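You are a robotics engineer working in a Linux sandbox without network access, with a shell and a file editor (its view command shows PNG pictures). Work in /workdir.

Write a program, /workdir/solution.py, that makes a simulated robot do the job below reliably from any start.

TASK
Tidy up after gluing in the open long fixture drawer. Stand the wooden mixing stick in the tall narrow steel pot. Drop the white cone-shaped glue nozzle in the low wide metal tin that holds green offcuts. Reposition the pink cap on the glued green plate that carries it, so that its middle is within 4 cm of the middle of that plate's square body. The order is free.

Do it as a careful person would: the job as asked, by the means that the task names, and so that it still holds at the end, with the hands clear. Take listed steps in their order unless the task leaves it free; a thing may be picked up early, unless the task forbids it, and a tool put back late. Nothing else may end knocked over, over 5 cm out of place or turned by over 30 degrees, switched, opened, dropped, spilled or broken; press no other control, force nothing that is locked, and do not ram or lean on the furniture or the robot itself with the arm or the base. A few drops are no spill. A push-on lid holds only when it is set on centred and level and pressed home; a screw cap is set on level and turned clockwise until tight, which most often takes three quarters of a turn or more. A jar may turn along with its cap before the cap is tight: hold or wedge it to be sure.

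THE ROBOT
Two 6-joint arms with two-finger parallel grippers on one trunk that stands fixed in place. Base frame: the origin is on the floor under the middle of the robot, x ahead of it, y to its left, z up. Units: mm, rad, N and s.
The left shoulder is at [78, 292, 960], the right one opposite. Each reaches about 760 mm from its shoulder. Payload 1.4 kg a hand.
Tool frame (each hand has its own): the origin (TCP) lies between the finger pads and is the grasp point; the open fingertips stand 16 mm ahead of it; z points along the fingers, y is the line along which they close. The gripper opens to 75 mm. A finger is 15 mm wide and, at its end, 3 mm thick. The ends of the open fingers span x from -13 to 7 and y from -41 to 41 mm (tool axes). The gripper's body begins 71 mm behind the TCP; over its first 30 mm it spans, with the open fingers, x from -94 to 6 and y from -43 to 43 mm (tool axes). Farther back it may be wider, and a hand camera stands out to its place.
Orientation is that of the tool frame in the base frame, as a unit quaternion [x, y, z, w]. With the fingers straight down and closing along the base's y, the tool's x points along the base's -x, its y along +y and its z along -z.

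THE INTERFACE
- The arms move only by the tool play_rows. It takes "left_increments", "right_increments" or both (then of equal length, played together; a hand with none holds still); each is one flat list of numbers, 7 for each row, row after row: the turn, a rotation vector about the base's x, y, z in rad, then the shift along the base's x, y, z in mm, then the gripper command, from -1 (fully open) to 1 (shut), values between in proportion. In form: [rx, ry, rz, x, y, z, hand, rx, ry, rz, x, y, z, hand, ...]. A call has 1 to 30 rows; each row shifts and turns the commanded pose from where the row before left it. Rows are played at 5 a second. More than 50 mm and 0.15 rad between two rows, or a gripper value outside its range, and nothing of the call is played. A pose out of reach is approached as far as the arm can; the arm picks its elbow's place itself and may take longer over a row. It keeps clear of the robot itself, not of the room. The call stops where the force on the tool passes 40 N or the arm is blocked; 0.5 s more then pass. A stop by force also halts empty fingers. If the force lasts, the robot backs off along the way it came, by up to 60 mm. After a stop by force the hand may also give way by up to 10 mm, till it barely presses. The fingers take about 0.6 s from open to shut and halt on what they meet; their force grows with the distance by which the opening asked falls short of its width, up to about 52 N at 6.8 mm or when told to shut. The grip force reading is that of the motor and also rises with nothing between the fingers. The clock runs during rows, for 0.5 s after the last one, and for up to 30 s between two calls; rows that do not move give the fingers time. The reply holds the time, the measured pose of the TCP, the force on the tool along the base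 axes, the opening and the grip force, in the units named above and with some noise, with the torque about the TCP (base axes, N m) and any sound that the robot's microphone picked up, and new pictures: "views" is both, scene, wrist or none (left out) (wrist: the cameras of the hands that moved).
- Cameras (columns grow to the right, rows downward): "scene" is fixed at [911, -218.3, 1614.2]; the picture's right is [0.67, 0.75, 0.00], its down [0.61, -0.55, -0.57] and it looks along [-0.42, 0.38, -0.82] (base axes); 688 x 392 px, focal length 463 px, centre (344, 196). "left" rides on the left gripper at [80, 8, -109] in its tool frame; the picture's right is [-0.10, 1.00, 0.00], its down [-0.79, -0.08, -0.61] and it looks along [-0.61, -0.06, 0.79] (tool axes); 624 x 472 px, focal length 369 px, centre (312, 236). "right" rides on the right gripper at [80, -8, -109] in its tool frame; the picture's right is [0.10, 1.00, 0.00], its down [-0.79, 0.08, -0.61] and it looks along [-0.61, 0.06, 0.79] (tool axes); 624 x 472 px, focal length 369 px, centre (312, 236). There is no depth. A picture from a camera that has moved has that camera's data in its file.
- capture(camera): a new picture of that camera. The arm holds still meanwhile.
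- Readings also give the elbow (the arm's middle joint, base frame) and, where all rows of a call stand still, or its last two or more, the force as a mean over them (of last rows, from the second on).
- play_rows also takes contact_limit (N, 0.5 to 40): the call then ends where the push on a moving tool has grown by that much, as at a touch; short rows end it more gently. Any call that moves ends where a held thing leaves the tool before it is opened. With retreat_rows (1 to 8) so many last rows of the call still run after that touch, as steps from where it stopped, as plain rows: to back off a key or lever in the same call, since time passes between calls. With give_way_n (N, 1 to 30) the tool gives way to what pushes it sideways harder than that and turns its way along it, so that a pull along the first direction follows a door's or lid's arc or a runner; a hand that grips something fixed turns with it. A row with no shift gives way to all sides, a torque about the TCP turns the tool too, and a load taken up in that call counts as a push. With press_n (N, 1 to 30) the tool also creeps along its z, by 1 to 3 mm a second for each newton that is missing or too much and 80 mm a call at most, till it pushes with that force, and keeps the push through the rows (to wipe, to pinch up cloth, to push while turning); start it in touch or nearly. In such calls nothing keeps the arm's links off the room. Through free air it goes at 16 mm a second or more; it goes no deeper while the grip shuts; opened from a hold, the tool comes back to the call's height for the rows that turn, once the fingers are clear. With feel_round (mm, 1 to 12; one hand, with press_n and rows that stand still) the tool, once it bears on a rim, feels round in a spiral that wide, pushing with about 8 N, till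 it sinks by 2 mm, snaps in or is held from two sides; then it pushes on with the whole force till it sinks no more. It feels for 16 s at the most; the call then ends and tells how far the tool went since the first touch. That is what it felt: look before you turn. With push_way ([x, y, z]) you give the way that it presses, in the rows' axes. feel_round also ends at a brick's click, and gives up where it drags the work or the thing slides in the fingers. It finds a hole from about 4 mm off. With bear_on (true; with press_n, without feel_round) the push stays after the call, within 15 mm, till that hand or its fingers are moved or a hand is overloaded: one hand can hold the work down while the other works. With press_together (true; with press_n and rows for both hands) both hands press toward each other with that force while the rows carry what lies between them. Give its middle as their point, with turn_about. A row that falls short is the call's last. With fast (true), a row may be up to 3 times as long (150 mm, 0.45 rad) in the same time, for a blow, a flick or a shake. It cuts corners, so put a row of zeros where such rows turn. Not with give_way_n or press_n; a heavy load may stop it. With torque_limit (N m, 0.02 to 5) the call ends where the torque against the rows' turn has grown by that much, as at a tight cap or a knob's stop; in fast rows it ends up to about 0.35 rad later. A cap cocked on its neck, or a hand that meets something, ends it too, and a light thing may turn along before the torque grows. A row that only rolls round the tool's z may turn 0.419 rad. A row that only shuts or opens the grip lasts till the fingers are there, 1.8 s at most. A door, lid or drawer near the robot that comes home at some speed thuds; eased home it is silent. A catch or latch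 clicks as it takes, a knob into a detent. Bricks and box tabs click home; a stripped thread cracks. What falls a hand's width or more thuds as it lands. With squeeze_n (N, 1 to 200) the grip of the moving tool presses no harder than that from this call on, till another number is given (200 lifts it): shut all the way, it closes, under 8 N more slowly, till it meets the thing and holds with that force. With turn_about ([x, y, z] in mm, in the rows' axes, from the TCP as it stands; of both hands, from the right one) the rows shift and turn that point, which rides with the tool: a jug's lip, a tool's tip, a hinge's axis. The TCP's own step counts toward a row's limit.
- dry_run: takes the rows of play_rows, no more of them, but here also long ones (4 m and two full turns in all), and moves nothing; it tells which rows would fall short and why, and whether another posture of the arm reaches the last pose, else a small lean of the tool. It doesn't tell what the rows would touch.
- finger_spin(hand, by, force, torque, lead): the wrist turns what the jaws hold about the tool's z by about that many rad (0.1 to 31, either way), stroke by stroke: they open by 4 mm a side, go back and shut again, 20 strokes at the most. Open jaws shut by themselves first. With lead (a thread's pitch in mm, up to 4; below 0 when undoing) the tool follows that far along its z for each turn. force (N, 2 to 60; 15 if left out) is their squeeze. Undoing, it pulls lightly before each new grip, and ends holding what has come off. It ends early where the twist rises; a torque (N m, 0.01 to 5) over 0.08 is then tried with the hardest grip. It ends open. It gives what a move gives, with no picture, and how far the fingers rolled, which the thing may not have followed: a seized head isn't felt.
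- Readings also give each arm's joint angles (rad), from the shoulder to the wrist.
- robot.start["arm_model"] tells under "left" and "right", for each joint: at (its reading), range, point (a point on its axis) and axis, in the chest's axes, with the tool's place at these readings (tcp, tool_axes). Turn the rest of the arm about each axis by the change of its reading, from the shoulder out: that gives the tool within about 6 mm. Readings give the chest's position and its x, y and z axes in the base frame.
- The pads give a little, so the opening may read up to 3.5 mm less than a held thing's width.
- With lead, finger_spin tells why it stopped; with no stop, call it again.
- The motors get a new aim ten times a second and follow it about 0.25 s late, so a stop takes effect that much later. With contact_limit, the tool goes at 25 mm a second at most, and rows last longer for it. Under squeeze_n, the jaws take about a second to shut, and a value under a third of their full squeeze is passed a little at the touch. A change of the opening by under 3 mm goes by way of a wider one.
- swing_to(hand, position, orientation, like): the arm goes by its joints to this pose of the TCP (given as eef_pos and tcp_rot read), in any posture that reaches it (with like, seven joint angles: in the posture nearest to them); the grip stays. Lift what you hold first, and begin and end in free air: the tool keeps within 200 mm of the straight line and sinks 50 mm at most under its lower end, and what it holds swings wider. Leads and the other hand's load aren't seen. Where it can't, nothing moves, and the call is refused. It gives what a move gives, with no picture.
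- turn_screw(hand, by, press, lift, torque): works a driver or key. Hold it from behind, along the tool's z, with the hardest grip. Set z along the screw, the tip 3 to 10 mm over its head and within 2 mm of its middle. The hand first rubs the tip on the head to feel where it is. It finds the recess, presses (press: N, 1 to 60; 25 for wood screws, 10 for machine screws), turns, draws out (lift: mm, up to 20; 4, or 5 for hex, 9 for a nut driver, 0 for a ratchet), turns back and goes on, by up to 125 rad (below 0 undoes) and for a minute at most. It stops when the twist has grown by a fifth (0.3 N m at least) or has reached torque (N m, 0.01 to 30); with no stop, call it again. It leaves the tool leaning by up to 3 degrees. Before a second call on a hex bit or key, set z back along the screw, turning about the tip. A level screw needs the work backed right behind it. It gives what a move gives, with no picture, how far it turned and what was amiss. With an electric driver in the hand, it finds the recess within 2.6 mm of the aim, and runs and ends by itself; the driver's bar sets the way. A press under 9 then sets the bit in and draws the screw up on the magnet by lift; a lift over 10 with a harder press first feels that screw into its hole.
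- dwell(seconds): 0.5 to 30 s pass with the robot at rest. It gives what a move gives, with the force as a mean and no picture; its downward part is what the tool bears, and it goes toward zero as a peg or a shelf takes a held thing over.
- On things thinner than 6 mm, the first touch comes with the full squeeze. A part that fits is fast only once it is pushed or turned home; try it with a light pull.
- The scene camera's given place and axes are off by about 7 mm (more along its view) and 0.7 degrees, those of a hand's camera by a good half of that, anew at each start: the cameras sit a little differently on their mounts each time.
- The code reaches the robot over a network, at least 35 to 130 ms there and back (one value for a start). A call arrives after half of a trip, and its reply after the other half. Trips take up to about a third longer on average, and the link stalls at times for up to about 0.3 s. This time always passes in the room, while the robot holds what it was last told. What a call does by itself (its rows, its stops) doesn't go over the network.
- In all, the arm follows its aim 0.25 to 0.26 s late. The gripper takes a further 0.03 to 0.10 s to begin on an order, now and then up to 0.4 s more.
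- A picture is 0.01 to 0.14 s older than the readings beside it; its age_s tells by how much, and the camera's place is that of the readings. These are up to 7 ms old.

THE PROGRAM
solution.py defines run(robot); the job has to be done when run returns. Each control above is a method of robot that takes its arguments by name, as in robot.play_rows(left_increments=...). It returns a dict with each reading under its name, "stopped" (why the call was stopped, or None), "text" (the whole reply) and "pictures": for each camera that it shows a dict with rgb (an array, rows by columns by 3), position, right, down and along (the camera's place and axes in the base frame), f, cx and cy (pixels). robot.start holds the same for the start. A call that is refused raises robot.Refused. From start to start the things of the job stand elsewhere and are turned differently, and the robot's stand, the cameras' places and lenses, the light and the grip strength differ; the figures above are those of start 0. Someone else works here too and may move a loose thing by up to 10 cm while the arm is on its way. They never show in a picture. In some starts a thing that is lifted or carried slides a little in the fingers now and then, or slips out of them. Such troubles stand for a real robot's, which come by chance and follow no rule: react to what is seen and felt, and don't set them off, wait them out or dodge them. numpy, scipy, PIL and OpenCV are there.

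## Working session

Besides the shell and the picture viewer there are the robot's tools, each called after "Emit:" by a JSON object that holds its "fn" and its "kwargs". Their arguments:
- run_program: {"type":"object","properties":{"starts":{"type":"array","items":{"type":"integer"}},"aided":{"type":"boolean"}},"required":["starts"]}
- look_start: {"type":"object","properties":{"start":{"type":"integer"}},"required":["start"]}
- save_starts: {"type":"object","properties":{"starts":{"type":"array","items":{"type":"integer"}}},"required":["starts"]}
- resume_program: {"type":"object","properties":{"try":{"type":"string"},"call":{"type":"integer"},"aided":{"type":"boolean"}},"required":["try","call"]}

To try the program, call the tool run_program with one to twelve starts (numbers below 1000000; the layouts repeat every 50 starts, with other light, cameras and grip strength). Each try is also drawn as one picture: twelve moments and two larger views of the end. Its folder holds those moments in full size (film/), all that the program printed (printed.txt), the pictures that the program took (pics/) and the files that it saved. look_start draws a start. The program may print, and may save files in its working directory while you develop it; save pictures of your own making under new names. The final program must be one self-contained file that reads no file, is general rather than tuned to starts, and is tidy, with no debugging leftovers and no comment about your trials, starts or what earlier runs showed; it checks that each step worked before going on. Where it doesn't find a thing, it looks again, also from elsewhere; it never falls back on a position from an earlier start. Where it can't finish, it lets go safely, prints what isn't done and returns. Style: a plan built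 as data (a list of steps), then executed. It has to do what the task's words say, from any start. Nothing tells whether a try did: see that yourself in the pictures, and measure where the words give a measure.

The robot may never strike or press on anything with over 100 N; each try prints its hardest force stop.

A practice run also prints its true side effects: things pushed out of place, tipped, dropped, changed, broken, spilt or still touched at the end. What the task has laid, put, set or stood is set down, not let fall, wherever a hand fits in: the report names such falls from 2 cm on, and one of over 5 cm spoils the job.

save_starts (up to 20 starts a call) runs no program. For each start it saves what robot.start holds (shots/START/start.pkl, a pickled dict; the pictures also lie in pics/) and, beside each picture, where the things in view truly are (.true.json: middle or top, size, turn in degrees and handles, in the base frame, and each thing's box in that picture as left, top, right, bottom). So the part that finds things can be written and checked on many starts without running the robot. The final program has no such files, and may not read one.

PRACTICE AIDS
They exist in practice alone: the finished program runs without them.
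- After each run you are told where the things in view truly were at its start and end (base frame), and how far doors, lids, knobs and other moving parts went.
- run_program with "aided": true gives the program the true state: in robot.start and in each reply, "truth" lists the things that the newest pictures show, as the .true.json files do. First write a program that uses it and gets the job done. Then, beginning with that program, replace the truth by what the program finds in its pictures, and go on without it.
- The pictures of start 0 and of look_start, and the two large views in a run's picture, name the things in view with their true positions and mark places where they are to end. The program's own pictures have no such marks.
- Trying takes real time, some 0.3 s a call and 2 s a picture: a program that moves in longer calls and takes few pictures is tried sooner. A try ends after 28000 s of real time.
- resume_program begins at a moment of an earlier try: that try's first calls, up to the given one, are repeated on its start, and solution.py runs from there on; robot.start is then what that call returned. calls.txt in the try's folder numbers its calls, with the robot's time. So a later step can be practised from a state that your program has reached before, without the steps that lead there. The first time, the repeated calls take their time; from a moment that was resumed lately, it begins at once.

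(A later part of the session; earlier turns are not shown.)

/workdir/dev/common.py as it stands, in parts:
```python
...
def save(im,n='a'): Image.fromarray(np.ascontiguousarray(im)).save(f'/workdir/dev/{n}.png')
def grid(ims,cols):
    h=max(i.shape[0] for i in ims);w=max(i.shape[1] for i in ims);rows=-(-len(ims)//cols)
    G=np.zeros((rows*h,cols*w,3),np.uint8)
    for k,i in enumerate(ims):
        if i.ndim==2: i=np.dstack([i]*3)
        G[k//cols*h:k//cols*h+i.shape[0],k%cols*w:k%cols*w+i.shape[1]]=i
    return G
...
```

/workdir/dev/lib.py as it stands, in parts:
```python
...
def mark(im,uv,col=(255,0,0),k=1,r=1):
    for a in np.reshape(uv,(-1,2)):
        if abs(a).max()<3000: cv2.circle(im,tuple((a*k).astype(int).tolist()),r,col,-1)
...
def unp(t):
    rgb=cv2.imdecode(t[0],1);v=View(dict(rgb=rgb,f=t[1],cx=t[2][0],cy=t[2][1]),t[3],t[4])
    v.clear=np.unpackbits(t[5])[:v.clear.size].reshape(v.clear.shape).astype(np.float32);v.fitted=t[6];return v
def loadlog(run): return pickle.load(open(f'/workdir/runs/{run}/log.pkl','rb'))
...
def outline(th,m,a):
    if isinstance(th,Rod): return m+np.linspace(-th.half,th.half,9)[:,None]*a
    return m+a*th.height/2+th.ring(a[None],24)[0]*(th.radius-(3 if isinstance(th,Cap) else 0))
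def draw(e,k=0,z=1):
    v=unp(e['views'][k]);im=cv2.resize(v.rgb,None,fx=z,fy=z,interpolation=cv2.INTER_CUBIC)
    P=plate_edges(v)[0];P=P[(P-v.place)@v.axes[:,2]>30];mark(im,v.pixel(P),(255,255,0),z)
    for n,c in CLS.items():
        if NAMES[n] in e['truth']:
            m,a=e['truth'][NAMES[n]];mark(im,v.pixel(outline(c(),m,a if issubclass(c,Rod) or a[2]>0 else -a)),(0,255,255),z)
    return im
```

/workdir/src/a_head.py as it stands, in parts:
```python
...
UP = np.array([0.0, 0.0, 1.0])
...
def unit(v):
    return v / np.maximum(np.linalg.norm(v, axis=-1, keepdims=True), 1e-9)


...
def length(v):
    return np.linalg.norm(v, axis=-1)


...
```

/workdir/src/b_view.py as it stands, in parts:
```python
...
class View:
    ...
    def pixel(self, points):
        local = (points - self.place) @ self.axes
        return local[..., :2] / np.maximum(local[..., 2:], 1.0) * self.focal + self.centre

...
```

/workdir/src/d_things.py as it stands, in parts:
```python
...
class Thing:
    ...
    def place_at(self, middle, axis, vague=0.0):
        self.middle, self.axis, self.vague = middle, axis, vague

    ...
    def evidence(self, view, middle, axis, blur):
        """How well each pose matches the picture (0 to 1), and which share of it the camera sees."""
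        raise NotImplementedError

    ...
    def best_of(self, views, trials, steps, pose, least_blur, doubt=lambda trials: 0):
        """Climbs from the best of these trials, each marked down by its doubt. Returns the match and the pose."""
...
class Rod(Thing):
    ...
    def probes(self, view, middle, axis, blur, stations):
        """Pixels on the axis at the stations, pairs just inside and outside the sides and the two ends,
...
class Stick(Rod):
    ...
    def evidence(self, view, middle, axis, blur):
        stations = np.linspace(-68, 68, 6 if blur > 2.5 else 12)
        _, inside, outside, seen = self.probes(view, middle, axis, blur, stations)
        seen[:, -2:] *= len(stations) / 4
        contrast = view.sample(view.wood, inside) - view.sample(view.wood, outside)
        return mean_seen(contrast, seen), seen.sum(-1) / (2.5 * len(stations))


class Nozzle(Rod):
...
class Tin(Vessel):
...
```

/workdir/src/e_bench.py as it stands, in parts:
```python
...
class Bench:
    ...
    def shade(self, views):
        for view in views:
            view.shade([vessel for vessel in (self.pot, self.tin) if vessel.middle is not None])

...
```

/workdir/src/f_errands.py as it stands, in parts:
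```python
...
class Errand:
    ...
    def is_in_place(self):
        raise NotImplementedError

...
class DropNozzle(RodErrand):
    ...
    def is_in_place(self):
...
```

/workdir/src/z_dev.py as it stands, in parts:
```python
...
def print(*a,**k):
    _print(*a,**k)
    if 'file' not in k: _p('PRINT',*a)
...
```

```bash
cd /workdir/dev; export OMP_NUM_THREADS=1 OPENBLAS_NUM_THREADS=1; grep -h "is_in_vessel glue\|measure_hold" ../runs/012_*/dev.txt | tr -s ' ' | cut -d']' -f2- | cut -c1-70 | sort; cat > h3.py <<'E'
from lib import *
import glob
ims=[]
for run in sys.argv[1:]:
    L=loadlog(run)
    for i,e in enumerate(L):
        if e['est']['glue nozzle'][2] and not e['held']:
            m,a=e['truth']['glue nozzle'];t=e['truth']['scrap tin'][0]
            for k,z,w in((0,1,110),(1,3,110)):
                v=unp(e['views'][k]);im=cv2.resize(v.rgb,None,fx=z,fy=z,interpolation=cv2.INTER_CUBIC);u=(v.pixel(t+10*UP)*z).astype(int)
                ims.append(np.pad(im,((w,w),(w,w),(0,0)))[u[1]:u[1]+2*w,u[0]:u[0]+2*w])
            break
save(grid(ims,6))
E
python h3.py 012_start{2,3,5,6,21,8} 011_start{0,1}; python -c "
from lib import *
L=loadlog('012_start5');save(grid([draw(L[6])[:380],draw(L[11])[:380]],2),'b')"
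```

```text
 is_in_vessel glue nozzle 2 0.40 err [ 0. 28.2 16.4] 77deg 1.7s
 is_in_vessel glue nozzle 2 0.44 err [ 3.4 7. -2.9] 33deg 1.9s
 is_in_vessel glue nozzle 2 0.45 err [ 1.6 7.7 -3.2] 78deg 1.7s
 is_in_vessel glue nozzle 2 0.45 err [ 11.7 15.7 -14.6] 85deg 1.9s
 is_in_vessel glue nozzle 2 0.45 err [ 9.8 28.1 7.9] 80deg 1.8s
 is_in_vessel glue nozzle 2 0.47 err [13.2 12. -3.9] 69deg 1.6s
 measure_hold glue nozzle 2 0.22 err [ 0.9 2.7 -0.7] 29deg 0.4s
 measure_hold glue nozzle 2 0.24 err [-2.5 -8.9 2.6] 2deg 0.4s
 measure_hold glue nozzle 2 0.31 err [0.5 1.5 0.4] 14deg 0.4s
 measure_hold glue nozzle 2 0.33 err [ 1.9 -1.2 0.5] 8deg 0.4s
 measure_hold glue nozzle 2 0.33 err [-0.2 3.4 -9.8] 9deg 0.4s
 measure_hold glue nozzle 2 0.34 err [0.4 1.8 6.2] 9deg 0.4s
 measure_hold mixing stick 2 0.60 err [ 3.3 -3.7 -12.9] 10deg 0.3s
 measure_hold mixing stick 2 0.60 err [1.6 1.9 0.5] 4deg 0.3s
 measure_hold mixing stick 2 0.69 err [ 4.4 11.6 8.4] 2deg 0.2s
 measure_hold mixing stick 2 0.71 err [2.5 2.1 1.3] 8deg 0.3s
 measure_hold mixing stick 2 0.73 err [ 4.8 -6. -12.5] 9deg 0.3s
 measure_hold mixing stick 2 0.75 err [ 1. 1.3 -2.8] 4deg 0.3s
 measure_hold mixing stick 2 0.77 err [2.7 1.1 0.7] 3deg 0.3s
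 measure_hold pink cap 2 0.29 err [ 0.6 -1.9 2.5] 9deg 0.5s
 measure_hold pink cap 2 0.32 err [ 1.8 -2.1 2. ] 6deg 0.5s
 measure_hold pink cap 2 0.45 err [ 3.1 -0.3 0. ] 0deg 0.5s
 measure_hold pink cap 2 0.47 err [ 1.7 -0.4 1. ] 3deg 0.6s
 measure_hold pink cap 2 0.57 err [ 0.1 -2.1 1.9] 3deg 0.6s
 measure_hold pink cap 2 0.58 err [0.2 0.3 0.4] 1deg 0.6s
 measure_hold pink cap 2 0.65 err [-0.1 -0.2 1.2] 3deg 0.5s
```

View /workdir/dev/a.png

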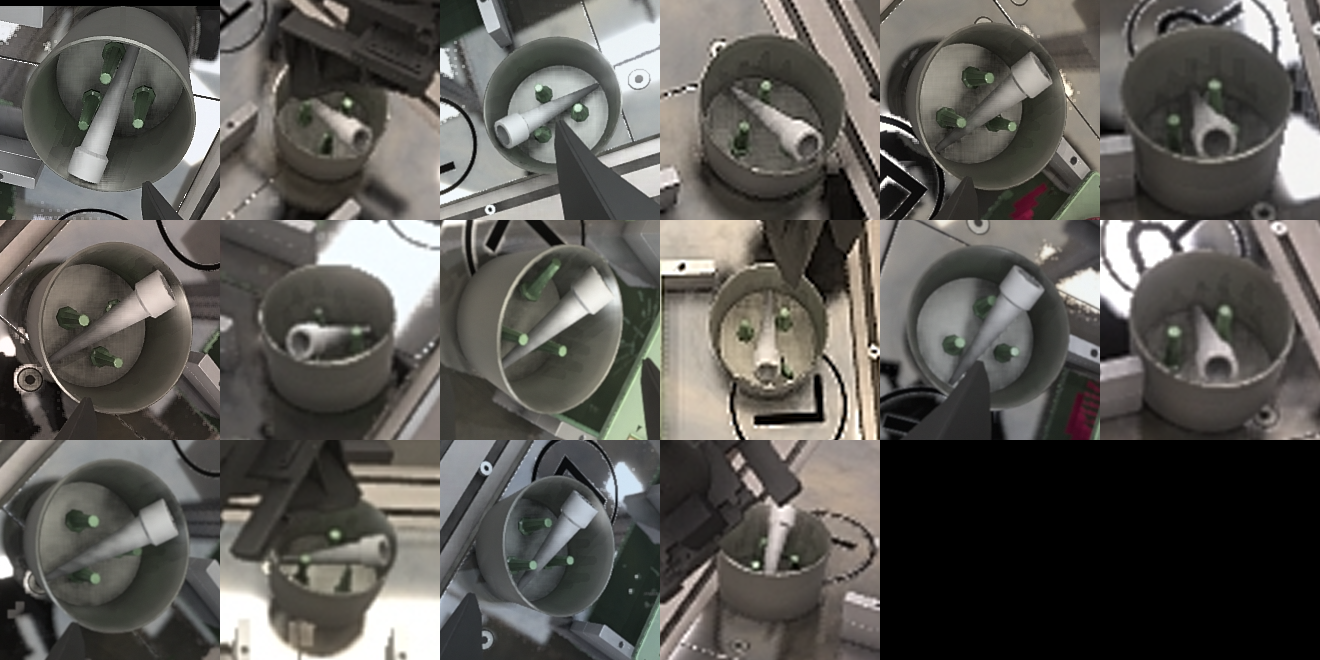

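View /workdir/dev/b.png

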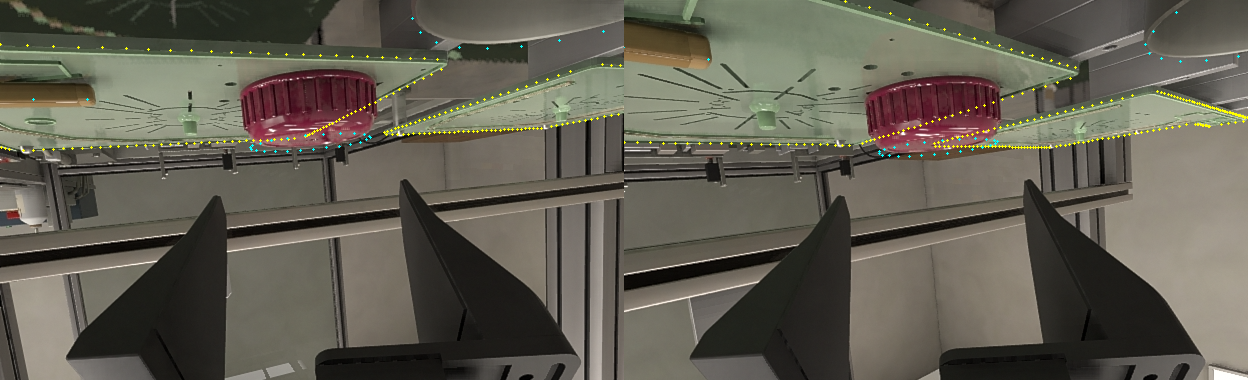

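```bash
cd /workdir/dev; export OMP_NUM_THREADS=1 OPENBLAS_NUM_THREADS=1; cat > h4.py <<'E'
from lib import *
import time
def cases(run):
    L=loadlog(run);pos=neg=None;negs=[]
    for e in L:
        tin=Tin();tin.place_at(e['est']['scrap tin'][0],UP)
        if tin.middle is None or e['held']: continue
        V=[unp(t) for t in e['views']]
        if not V[0].fitted or tin.evidence(V[0],tin.middle[None],UP[None],0)[1][0]<.8 or unit(V[0].place-tin.middle)[2]<.6: continue
        for v in V: v.shade([tin])
        m,a=e['truth']['glue nozzle']
        yield length((m-tin.middle)[:2])<40,V,tin,m,a
if __name__=='__main__':
  for run in sys.argv[1:]:
    out=[];n=[0,0]
    for inn,V,tin,m,a in cases(run):
        n[int(inn)]+=1
        if n[int(inn)]>2: continue
        e=DropNozzle(None,Nozzle(),tin);got={}
        def fake(trials,steps,inside): got.update(r=e.thing.best_of(V,trials,steps,inside,1.2))
        e.is_in_vessel=fake;e.is_in_place();sc,mm,aa=got['r']
        if inn:
            a=a*-np.sign(a[2]);t=e.thing.best_of(V,np.zeros((1,6)),[1.5]*3+[.03]*3,lambda t:(m+t[:,:3].clip(-3,3),unit(a+t[:,3:].clip(-.05,.05))),1.2)[0]
            out.append('IN %.2f/%.0f,%.0f° (true %.2f)'%(sc,length(mm-m),np.degrees(np.arccos(aa@a)),t))
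        else: out.append('empty %.2f'%sc)
    print(run[4:],*out,sep='  ')
E
(python h4.py 012_start{2,3,5} > o1.txt & python h4.py 012_start{6,21,8} > o2.txt; wait); cat o1.txt o2.txt
```

```text
start2  empty 0.28  IN 0.43/19,88° (true 0.20)
start3  IN 0.39/32,74° (true 0.18)
start5  empty 0.25  empty 0.21  IN 0.46/31,80° (true 0.05)
start6  IN 0.39/12,93° (true 0.03)
start21  IN 0.45/16,73° (true 0.02)
start8  empty 0.25  IN 0.38/37,81° (true 0.23)
```

```bash
cd /workdir/dev; export OMP_NUM_THREADS=1 OPENBLAS_NUM_THREADS=1; cat > h5.py <<'E'
from h4 import *
ims=[]
for run in sys.argv[1:]:
    for inn,V,tin,m,a in cases(run):
        if not inn: continue
        e=DropNozzle(None,Nozzle(),tin);got={}
        def fake(trials,steps,inside): got.update(r=e.thing.best_of(V,trials,steps,inside,1.2))
        e.is_in_vessel=fake;e.is_in_place();sc,mm,aa=got['r'];print(m-tin.middle,a,mm-tin.middle,aa)
        v=V[0];im=v.rgb.copy();mark(im,v.pixel(outline(e.thing,m,a)),(0,255,255));_,i,o,s=e.thing.probes(v,mm[None],aa[None],0,np.linspace(-39,37,10));mark(im,((i+o)/2)[s>.5]);mark(im,((i+o)/2)[s<.5],(0,0,255))
        u=v.pixel(tin.middle+10*UP).astype(int);w=120;ims.append(np.pad(im,((w,w),(w,w),(0,0)))[u[1]:u[1]+2*w,u[0]:u[0]+2*w]);break
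save(grid(ims,6))
E
python h5.py 012_start{2,3,5,6,21,8}
```

```text
[-1.9   1.99  4.  ] [-0.35 -0.76 -0.54] [ -0.46  10.54 -12.81] [-0.08 -0.58  0.81]
[-0.92  0.12  4.  ] [ 0.01 -0.83 -0.56] [ 1.9  30.68 12.34] [ 0.25  0.3  -0.92]
[ 0.94 -1.64  4.  ] [-0.31 -0.78 -0.54] [ 6.35 22.37 22.75] [ 0.41  0.23 -0.88]
[-7.02 -1.73  5.  ] [-0.35 -0.74 -0.57] [-5.22  4.22 15.09] [-0.31 -0.44  0.84]
[-2.07 -0.22  4.  ] [-0.48 -0.68 -0.56] [ 5.21 13.32  8.17] [-0.63 -0.49  0.61]
[ 0.78 -0.36  4.  ] [-0.12 -0.83 -0.54] [ 1.6  31.08 22.6 ] [ 0.14  0.38 -0.91]
```

View /workdir/dev/a.png

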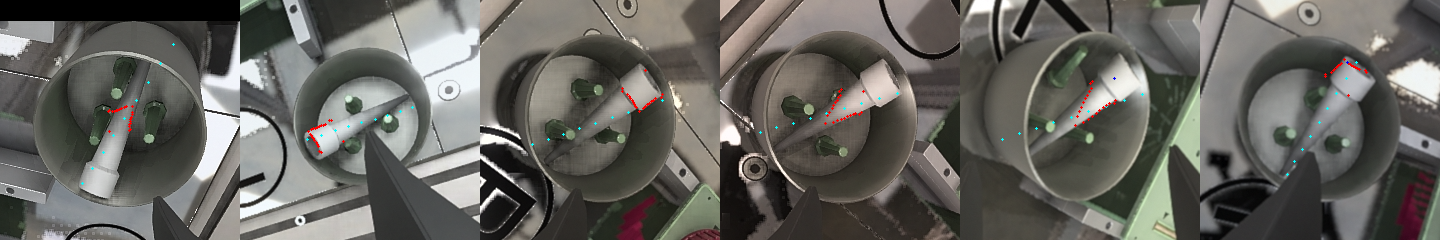

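```bash
cd /workdir && ls && wc -l src/* && cat build.sh && cat src/a_head.py src/b_view.py
```

```text
__pycache__
build.sh
dev
pics
runs
shots
solution.py
src
start0
  108 src/a_head.py
  229 src/b_view.py
  250 src/c_arm.py
  213 src/d_things.py
  213 src/e_bench.py
  257 src/f_errands.py
   47 src/g_plan.py
   60 src/z_dev.py
 1377 total
#!/bin/bash
cd /workdir
if [ "$1" = final ]; then cat src/[a-y]_*.py > solution.py; else cat src/[a-z]_*.py > solution.py; fi
python -m py_compile solution.py && wc -l solution.py
"""Tidies the long fixture drawer: nozzle into the tin, cap to the plate's middle, stick into the pot.

All places are in the drawer's frame: the origin lies on the room's floor under the middle of the square
body of the plate that carries the cap, x points into the machine, y along the drawer, z up (mm, rad).
"""
from collections import namedtuple
from functools import cached_property

import cv2
import numpy as np
from scipy.ndimage import gaussian_filter1d, maximum_filter1d, minimum_filter1d, uniform_filter1d
from scipy.spatial.transform import Rotation

UP = np.array([0.0, 0.0, 1.0])

# The fixture.
FLOOR_Z, PLATE_Z = 760.0, 802.0
PLATES = [np.array([(-111, 122.5), (111.5, 122.5), (111.5, -122.5), (-72, -122.5), (-72, -200), (-111, -200)]),
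          np.array([(-111, 215), (-111, 537), (-72, 537), (-72, 460), (111.5, 460), (111.5, 215)])]
NUB = np.array([0.0, 8.0])
DRAWER = np.array([(-323, -230, 700), (160, 530, FLOOR_Z)])
OVERHEAD = np.array([[(63, -760, 866), (93, 600, 896)],      # cross bar
                     [(63, -175, 896), (93, -145, 1700)],    # post
                     [(93, -40, 870), (110, 50, 940)]])      # block on the bar
BLOCKS = np.array([[(-146, y, 760), (-100, y + 24, 798)] for y in (-111, 100, 213, 424)], float)
FURNITURE = np.concatenate([OVERHEAD, BLOCKS, [
    DRAWER,
    [(-329, -238, 700), (-323, 537, 866)],                   # clear front panel
    [(-111, -122, 790), (111, 122, PLATE_Z)],                # the plates and their tabs
    [(-111, -200, 797), (-72, -122, PLATE_Z)],
    [(-111, 215, 790), (111, 537, PLATE_Z)]]])
RAIL_X = -261.0


class Trouble(Exception):
    """A step did not go as it should."""


# ---------------------------------------------------------------- geometry

def unit(v):
    return v / np.maximum(np.linalg.norm(v, axis=-1, keepdims=True), 1e-9)


def dot(a, b):
    return (a * b).sum(-1)


def length(v):
    return np.linalg.norm(v, axis=-1)


def vec(*parts):
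    return np.stack(np.broadcast_arrays(*parts), -1).astype(float)


def heading(angle):
    return vec(np.cos(angle), np.sin(angle), 0)


def turn(rotvec):
    rotvec = np.asarray(rotvec, float)
    return Rotation.from_rotvec(rotvec.reshape(-1, 3)).as_matrix().reshape(rotvec.shape + (3,))


def turn_between(first, second):
    """The rotation vector that takes the first axes to the second."""
    both = second @ np.swapaxes(first, -1, -2)
    return Rotation.from_matrix(both.reshape(-1, 3, 3)).as_rotvec().reshape(both.shape[:-1])


def apply(axes, v):
    return (axes @ np.asarray(v, float)[..., None])[..., 0]


def unapply(axes, v):
    return apply(np.swapaxes(axes, -1, -2), v)


def frames(z, y):
    """Axes with this z, and y as near as can be to the given one."""
    z, y = np.broadcast_arrays(unit(z), y)
    y = unit(y - z * dot(y, z)[..., None])
    return np.stack([np.cross(y, z), y, z], -1)


def combinations(*values):
    return np.stack(np.meshgrid(*values, indexing="ij"), -1).reshape(-1, len(values)).astype(float)


def ground_at(places):
    """The height of what lies under these places in the drawer."""
    x, y = places[..., 0], places[..., 1]
    on_body = (abs(x) < 111) & ((abs(y) < 122) | (abs(y - 337) < 122))
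    on_tab = (abs(x + 91.5) < 19.5) & ((abs(y + 161) < 40) | (abs(y - 498) < 40))
    return np.where(on_body | on_tab, PLATE_Z, FLOOR_Z)


def box_distance(points, boxes):
    nearest = np.full(points.shape[:-1], np.inf, np.float32)
    x, y, z = np.moveaxis(points, -1, 0).astype(np.float32)
    for middle, half in zip(boxes.mean(1).astype(np.float32), (np.diff(boxes, axis=1)[:, 0] / 2).astype(np.float32)):
        a, b, c = abs(x - middle[0]) - half[0], abs(y - middle[1]) - half[1], abs(z - middle[2]) - half[2]
        outside = np.sqrt(np.maximum(a, 0) ** 2 + np.maximum(b, 0) ** 2 + np.maximum(c, 0) ** 2)
        nearest = np.minimum(nearest, outside + np.minimum(np.maximum(a, np.maximum(b, c)), 0))
    return nearest


# ---------------------------------------------------------------- pictures

def ramp(value, low, high):
    return np.clip((value - low) / (high - low), 0, 1).astype(np.float32)


class View:
    """A picture, with its camera's place and axes (right, down, along) and the parts that are hidden."""

    def __init__(self, picture, place=None, axes=None):
        self.rgb = np.asarray(picture["rgb"])
        self.focal, self.centre = picture["f"], np.array([picture["cx"], picture["cy"]], float)
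        self.place = np.array(picture["position"], float) if place is None else place
        self.axes = np.array([picture["right"], picture["down"], picture["along"]]).T if axes is None else axes
        self.clear = np.ones(self.rgb.shape[:2], np.float32)
        self.depth = np.full_like(self.clear, 3000)
        self.fitted = False

    def pixel(self, points):
        local = (points - self.place) @ self.axes
        return local[..., :2] / np.maximum(local[..., 2:], 1.0) * self.focal + self.centre

    def shift(self, change):
        """Turns and shifts the camera by a little, in its own axes."""
        self.place, self.axes = self.place + self.axes @ change[3:], self.axes @ turn(change[:3])

    @staticmethod
    def sample(image, pixels):
        flat = np.clip(pixels.reshape(-1, 2) - 0.5, -9, 9999).astype(np.float32)
        padded = np.resize(flat, (len(flat) // 1024 + 1, 1024, 2))
        values = cv2.remap(image, padded, None, cv2.INTER_LINEAR).reshape((-1,) + image.shape[2:])
        return values[:len(flat)].reshape(pixels.shape[:-1] + image.shape[2:])

    def at(self, image, points):
        return self.sample(image, self.pixel(points))

    def hide(self, corners, border):
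        hull = cv2.convexHull(np.clip(self.pixel(corners), -5000, 5000).astype(np.int32))
        cv2.fillConvexPoly(self.clear, hull, 0)
        cv2.polylines(self.clear, [hull], True, 0, 2 * border)

    def hide_balls(self, middles, radii):
        for pixel, size in zip(self.pixel(middles), radii * self.focal / length(middles - self.place)):
            cv2.circle(self.clear, np.clip(pixel, -5000, 5000).astype(int).tolist(), int(size) + 2, 0, -1)

    @cached_property
    def colour(self):
        """The picture without its colour cast."""
        image = self.rgb.astype(np.float32)
        logs = np.log(image[(image.max(-1) < 235) & (image.min(-1) > 20)])
        cast = np.exp(-np.median(logs - logs.mean(-1, keepdims=True), 0))
        return image * (cast + (1 - cast) * ramp(image.min(-1, keepdims=True), 215, 245))

    @cached_property
    def green(self):
        r, g, b = np.moveaxis(self.colour, -1, 0)
        excess = g - 0.7 * r - 0.3 * b
        bright = g[(excess > 12) & (g > 70)]
        usual = np.median(bright) if len(bright) > 200 else 150
        return ramp(excess / usual, 0, 0.09) * ramp(g / usual, 0.35, 0.8)

    @cached_property
    def pink(self):
        r, g, b = np.moveaxis(self.colour, -1, 0)
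        return ramp((r - g) / (r + 30), 0.05, 0.3) * ramp((b - g) / (r + 30), -0.02, 0.06)

    @cached_property
    def wood(self):
        r, g, b = np.moveaxis(self.colour, -1, 0)
        return ramp((r - b) / (r + 30), 0.05, 0.3) * ramp((r - g) / (r + 30), -0.04, 0.08) * ramp(g - b, 0, 12)

    @cached_property
    def light(self):
        return np.log(self.colour.mean(-1) + 15)

    @cached_property
    def tint(self):
        return np.ptp(self.colour, axis=-1) / (self.colour.max(-1) + 15)

    @cached_property
    def white(self):
        return ramp(self.light - np.median(self.light), -0.1, 0.4) * (1 - ramp(self.tint, 0.08, 0.16))

    @cached_property
    def near_green(self):
        r, g, b = np.moveaxis(cv2.blur(self.colour, (2, 2)), -1, 0)
        return cv2.dilate(ramp((g - np.maximum(r, b)) / (g + 20), 0.04, 0.09), np.ones((5, 5), np.uint8))

    def shade(self, vessels):
        """Works out how far each ray gets past the plates, their blocks and the walls of these vessels."""
        rays = (combinations(*map(np.arange, self.clear.shape))[:, ::-1] + 0.5 - self.centre) / self.focal
        rays = unit(np.c_[rays, np.ones(len(rays))] @ self.axes.T)
        depth = (PLATE_Z - self.place[2]) / np.minimum(rays[:, 2], -1e-3)
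        level = self.place + rays * depth[:, None]
        depth[(ground_at(level) == FLOOR_Z) & (box_distance(level - 6 * UP, BLOCKS) > 0)] = 3000
        for vessel in vessels:
            offset, flat = (vessel.middle - self.place)[:2], dot(rays[:, :2], rays[:, :2]) + 1e-9
            nearest = rays[:, :2] @ offset / flat
            square = nearest ** 2 - (offset @ offset - vessel.radius ** 2) / flat
            for side in (-1, 1):
                hit = nearest + side * np.sqrt(np.maximum(square, 0))
                depth = np.where((square > 0) & (hit < depth) & (self.place[2] + hit * rays[:, 2] < vessel.top), hit, depth)
        self.depth = cv2.erode(depth.reshape(self.clear.shape).astype(np.float32), np.ones((3, 3), np.uint8))

    def seen(self, pixels, distances):
        """Whether things at these pixels and distances are in sight."""
        return self.sample(self.clear, pixels) * (self.sample(self.depth, pixels) > distances - 6)


def plate_edges(view):
    """Points along the plates' outlines as this camera sees them, with the way along and the way out."""
    points, along = [], []
    for plate in PLATES:
        for a, b in zip(plate, np.roll(plate, -1, 0)):
            steps = np.arange(7, length(b - a) - 6, 7)[:, None]
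            points += [(*p, PLATE_Z) for p in a + unit(b - a) * steps]
            along += [(*unit(b - a), 0)] * len(steps)
    points, along = np.array(points), np.array(along)
    out = np.cross(UP, along)
    points[dot(view.place - points, out) > 0, 2] -= 2
    return points, along, out


def edge_probes(view, field, edges, reach, strict):
    """For each edge point near the part in sight: how its pixel moves outward with the camera, how steeply the
    field falls at the returned steps along its normal, and where it goes on. If strict, mere lines don't count."""
    points, along, out = edges
    ahead = (points - view.place) @ view.axes[:, 2] > 50
    points, along, out = points[ahead], along[ahead], out[ahead]
    pixels, local = view.pixel(points), (points - view.place) @ view.axes
    normal = unit(view.pixel(points + along) - pixels)[:, ::-1] * [1, -1]
    normal *= np.sign(dot(view.pixel(points + out) - pixels, normal))[:, None]
    pull = np.c_[normal, -dot(normal, local[:, :2] / local[:, 2:])] * view.focal / local[:, 2:]
    steps = np.arange(-reach - 5, reach + 28, 0.25)
    probes = pixels[:, None] + normal[:, None] * steps[:, None]
    values = view.sample(field, probes)
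    clear = (minimum_filter1d(view.sample(view.clear, probes), 17, axis=1) > 0.99) & (abs(steps) <= reach)
    fall = np.clip(-10 * gaussian_filter1d(values, 4, axis=1, order=1), 0, 1.2) * clear
    fall *= 1 - strict * ramp(np.roll(uniform_filter1d(values, 97, axis=1), -60, 1), 0.2, 0.5)
    goes_on = strict * ramp(np.roll(minimum_filter1d(values, 25, axis=1), -8, 1), 0.4, 0.8) * clear
    used = clear.any(1)
    return np.c_[np.cross(pull, local), -pull][used], steps, fall[used], goes_on[used]


def fit_camera(view, field, edges, spread, strict=True):
    """Moves the view's camera so that the edges lie where the field falls off.
    spread is the covariance of that move beforehand. Returns the move and its covariance afterwards,
    or None if the edges don't fit."""
    before, firmness, chance = (view.place, view.axes), np.linalg.inv(spread), np.random.default_rng(0)
    slope, steps, fall, goes_on = edge_probes(view, field, edges, 90, strict)
    if len(slope) < 15:
        return None
    worth = np.minimum(fall, 0.6) - 0.3 * goes_on
    elite = chance.multivariate_normal(np.zeros(6), 1.5 * spread, 8000)
    needed = np.interp(np.median((elite @ slope.T).std(0)), [8, 20], [15, 45])
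    for _ in range(10):
        width = max(np.median((elite @ slope.T).std(0)) / 3, 1)
        trials = np.r_[elite, chance.multivariate_normal(elite.mean(0), 1.5 * np.cov(elite.T), 2500)]
        index = np.clip((trials @ slope.T - steps[0]) * 4 + 0.5, 0, len(steps) - 1).astype(int)
        gain = maximum_filter1d(worth, int(8 * width) + 1, axis=1)[np.arange(len(slope)), index]
        elite = trials[np.argsort(0.2 * dot(trials @ firmness, trials) - gain.sum(1))[:120]]
    move = elite[0]
    for reach in (6, 4, 2.5):
        view.shift(move)
        slope, steps, fall, goes_on = edge_probes(view, field, edges, reach, strict)
        view.place, view.axes = before
        best = (fall * np.exp(-0.25 * (steps / reach) ** 2)).argmax(1)
        found = fall.max(1, initial=0) > 0.25
        slope, wanted = slope[found], steps[best][found] + slope[found] @ move
        for _ in range(5):
            weight = 0.3 / (1 + (slope @ move - wanted) ** 2)
            left = np.linalg.inv(slope.T * weight @ slope + firmness)
            move = left @ (slope.T * weight @ wanted)
    fitting, against = (abs(slope @ move - wanted) < 1.5).sum(), goes_on[:, abs(steps).argmin()].sum()
    view.stats = (int(fitting), len(found), int(against), round(move @ firmness @ move))
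    if fitting - 2 * against < max(needed, 0.4 * len(found)) or move @ firmness @ move > 45:
        return None
    view.shift(move)
    return move, left


def find_drawer(picture):
    """The drawer's origin and axes in the base frame, and the camera's place and axes in the drawer's frame,
    from the plates and the cap; None if they aren't seen."""
    view, cell, low, size, half = View(picture), 6.0, np.array([-400.0, -1300.0]), 440, 110
    ground = low + cell * combinations(np.arange(size), np.arange(size))
    points = np.c_[ground, np.full(len(ground), PLATE_Z)]
    field = view.at(np.maximum(view.green, view.pink) - 0.3, points).reshape(size, size)
    pink = view.at(view.pink, points).reshape(size, size)
    best, origin, axes = 0.15, None, None
    for yaw in np.radians(np.arange(-120, 120, 3)):
        shape = np.zeros((2 * half + 1, 2 * half + 1), np.float32)
        for plate in PLATES:
            corners = plate @ turn(UP * yaw)[:2, :2].T / cell + half
            cv2.fillPoly(shape, [np.round(corners[:, ::-1] * 16).astype(np.int32)], 1, shift=4)
        pattern = (3 * shape - 2 * cv2.dilate(shape, np.ones((9, 9), np.uint8))) / shape.sum()
        scores = cv2.matchTemplate(field, pattern, cv2.TM_CCORR)
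        scores *= ramp(cv2.matchTemplate(pink, shape, cv2.TM_CCORR) * cell ** 2, 500, 1800)
        at = np.r_[low + cell * (np.array(np.unravel_index(scores.argmax(), scores.shape)) + half), 0]
        if scores.max() > best and at @ heading(yaw) > 0:
            best, origin, axes = scores.max(), at, turn(UP * yaw)
    if origin is None:
        return None
    given = View(picture)
    view.place, view.axes = (view.place - origin) @ axes, axes.T @ view.axes
    hide_overhead(view)
    if not fit_camera(view, view.green, plate_edges(view), fixed_camera_spread(view, 0.03, 6)):
        return None
    axes = turn(UP * turn_between(view.axes, given.axes)[2])
    ray = given.axes @ view.axes.T @ (UP * PLATE_Z - view.place)
    return given.place + ray * (PLATE_Z - given.place[2]) / ray[2] - UP * PLATE_Z, axes, view.place, view.axes


def fixed_camera_spread(view, yaw, shift):
    """The covariance of a fixed camera's pose, when the drawer's is known to this yaw and shift."""
    ways = np.array([np.r_[UP, np.cross(UP, view.place)] * yaw, [0, 0, 0, shift, 0, 0], [0, 0, 0, 0, shift, 0]])
    ways = (ways.reshape(3, 2, 3) @ view.axes).reshape(3, 6)
    return ways.T @ ways + np.diag([0.01, 0.01, 0.01, 4, 4, 8]) ** 2


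def hide_overhead(view):
    for box in OVERHEAD:
        corners = combinations(*box.T)
        slices = np.concatenate([np.linspace(a, b, 12) for a in corners for b in corners])
        ahead = slices[(slices - view.place) @ view.axes[:, 2] > 60]
        if len(ahead):
            view.hide(ahead, 3)
```

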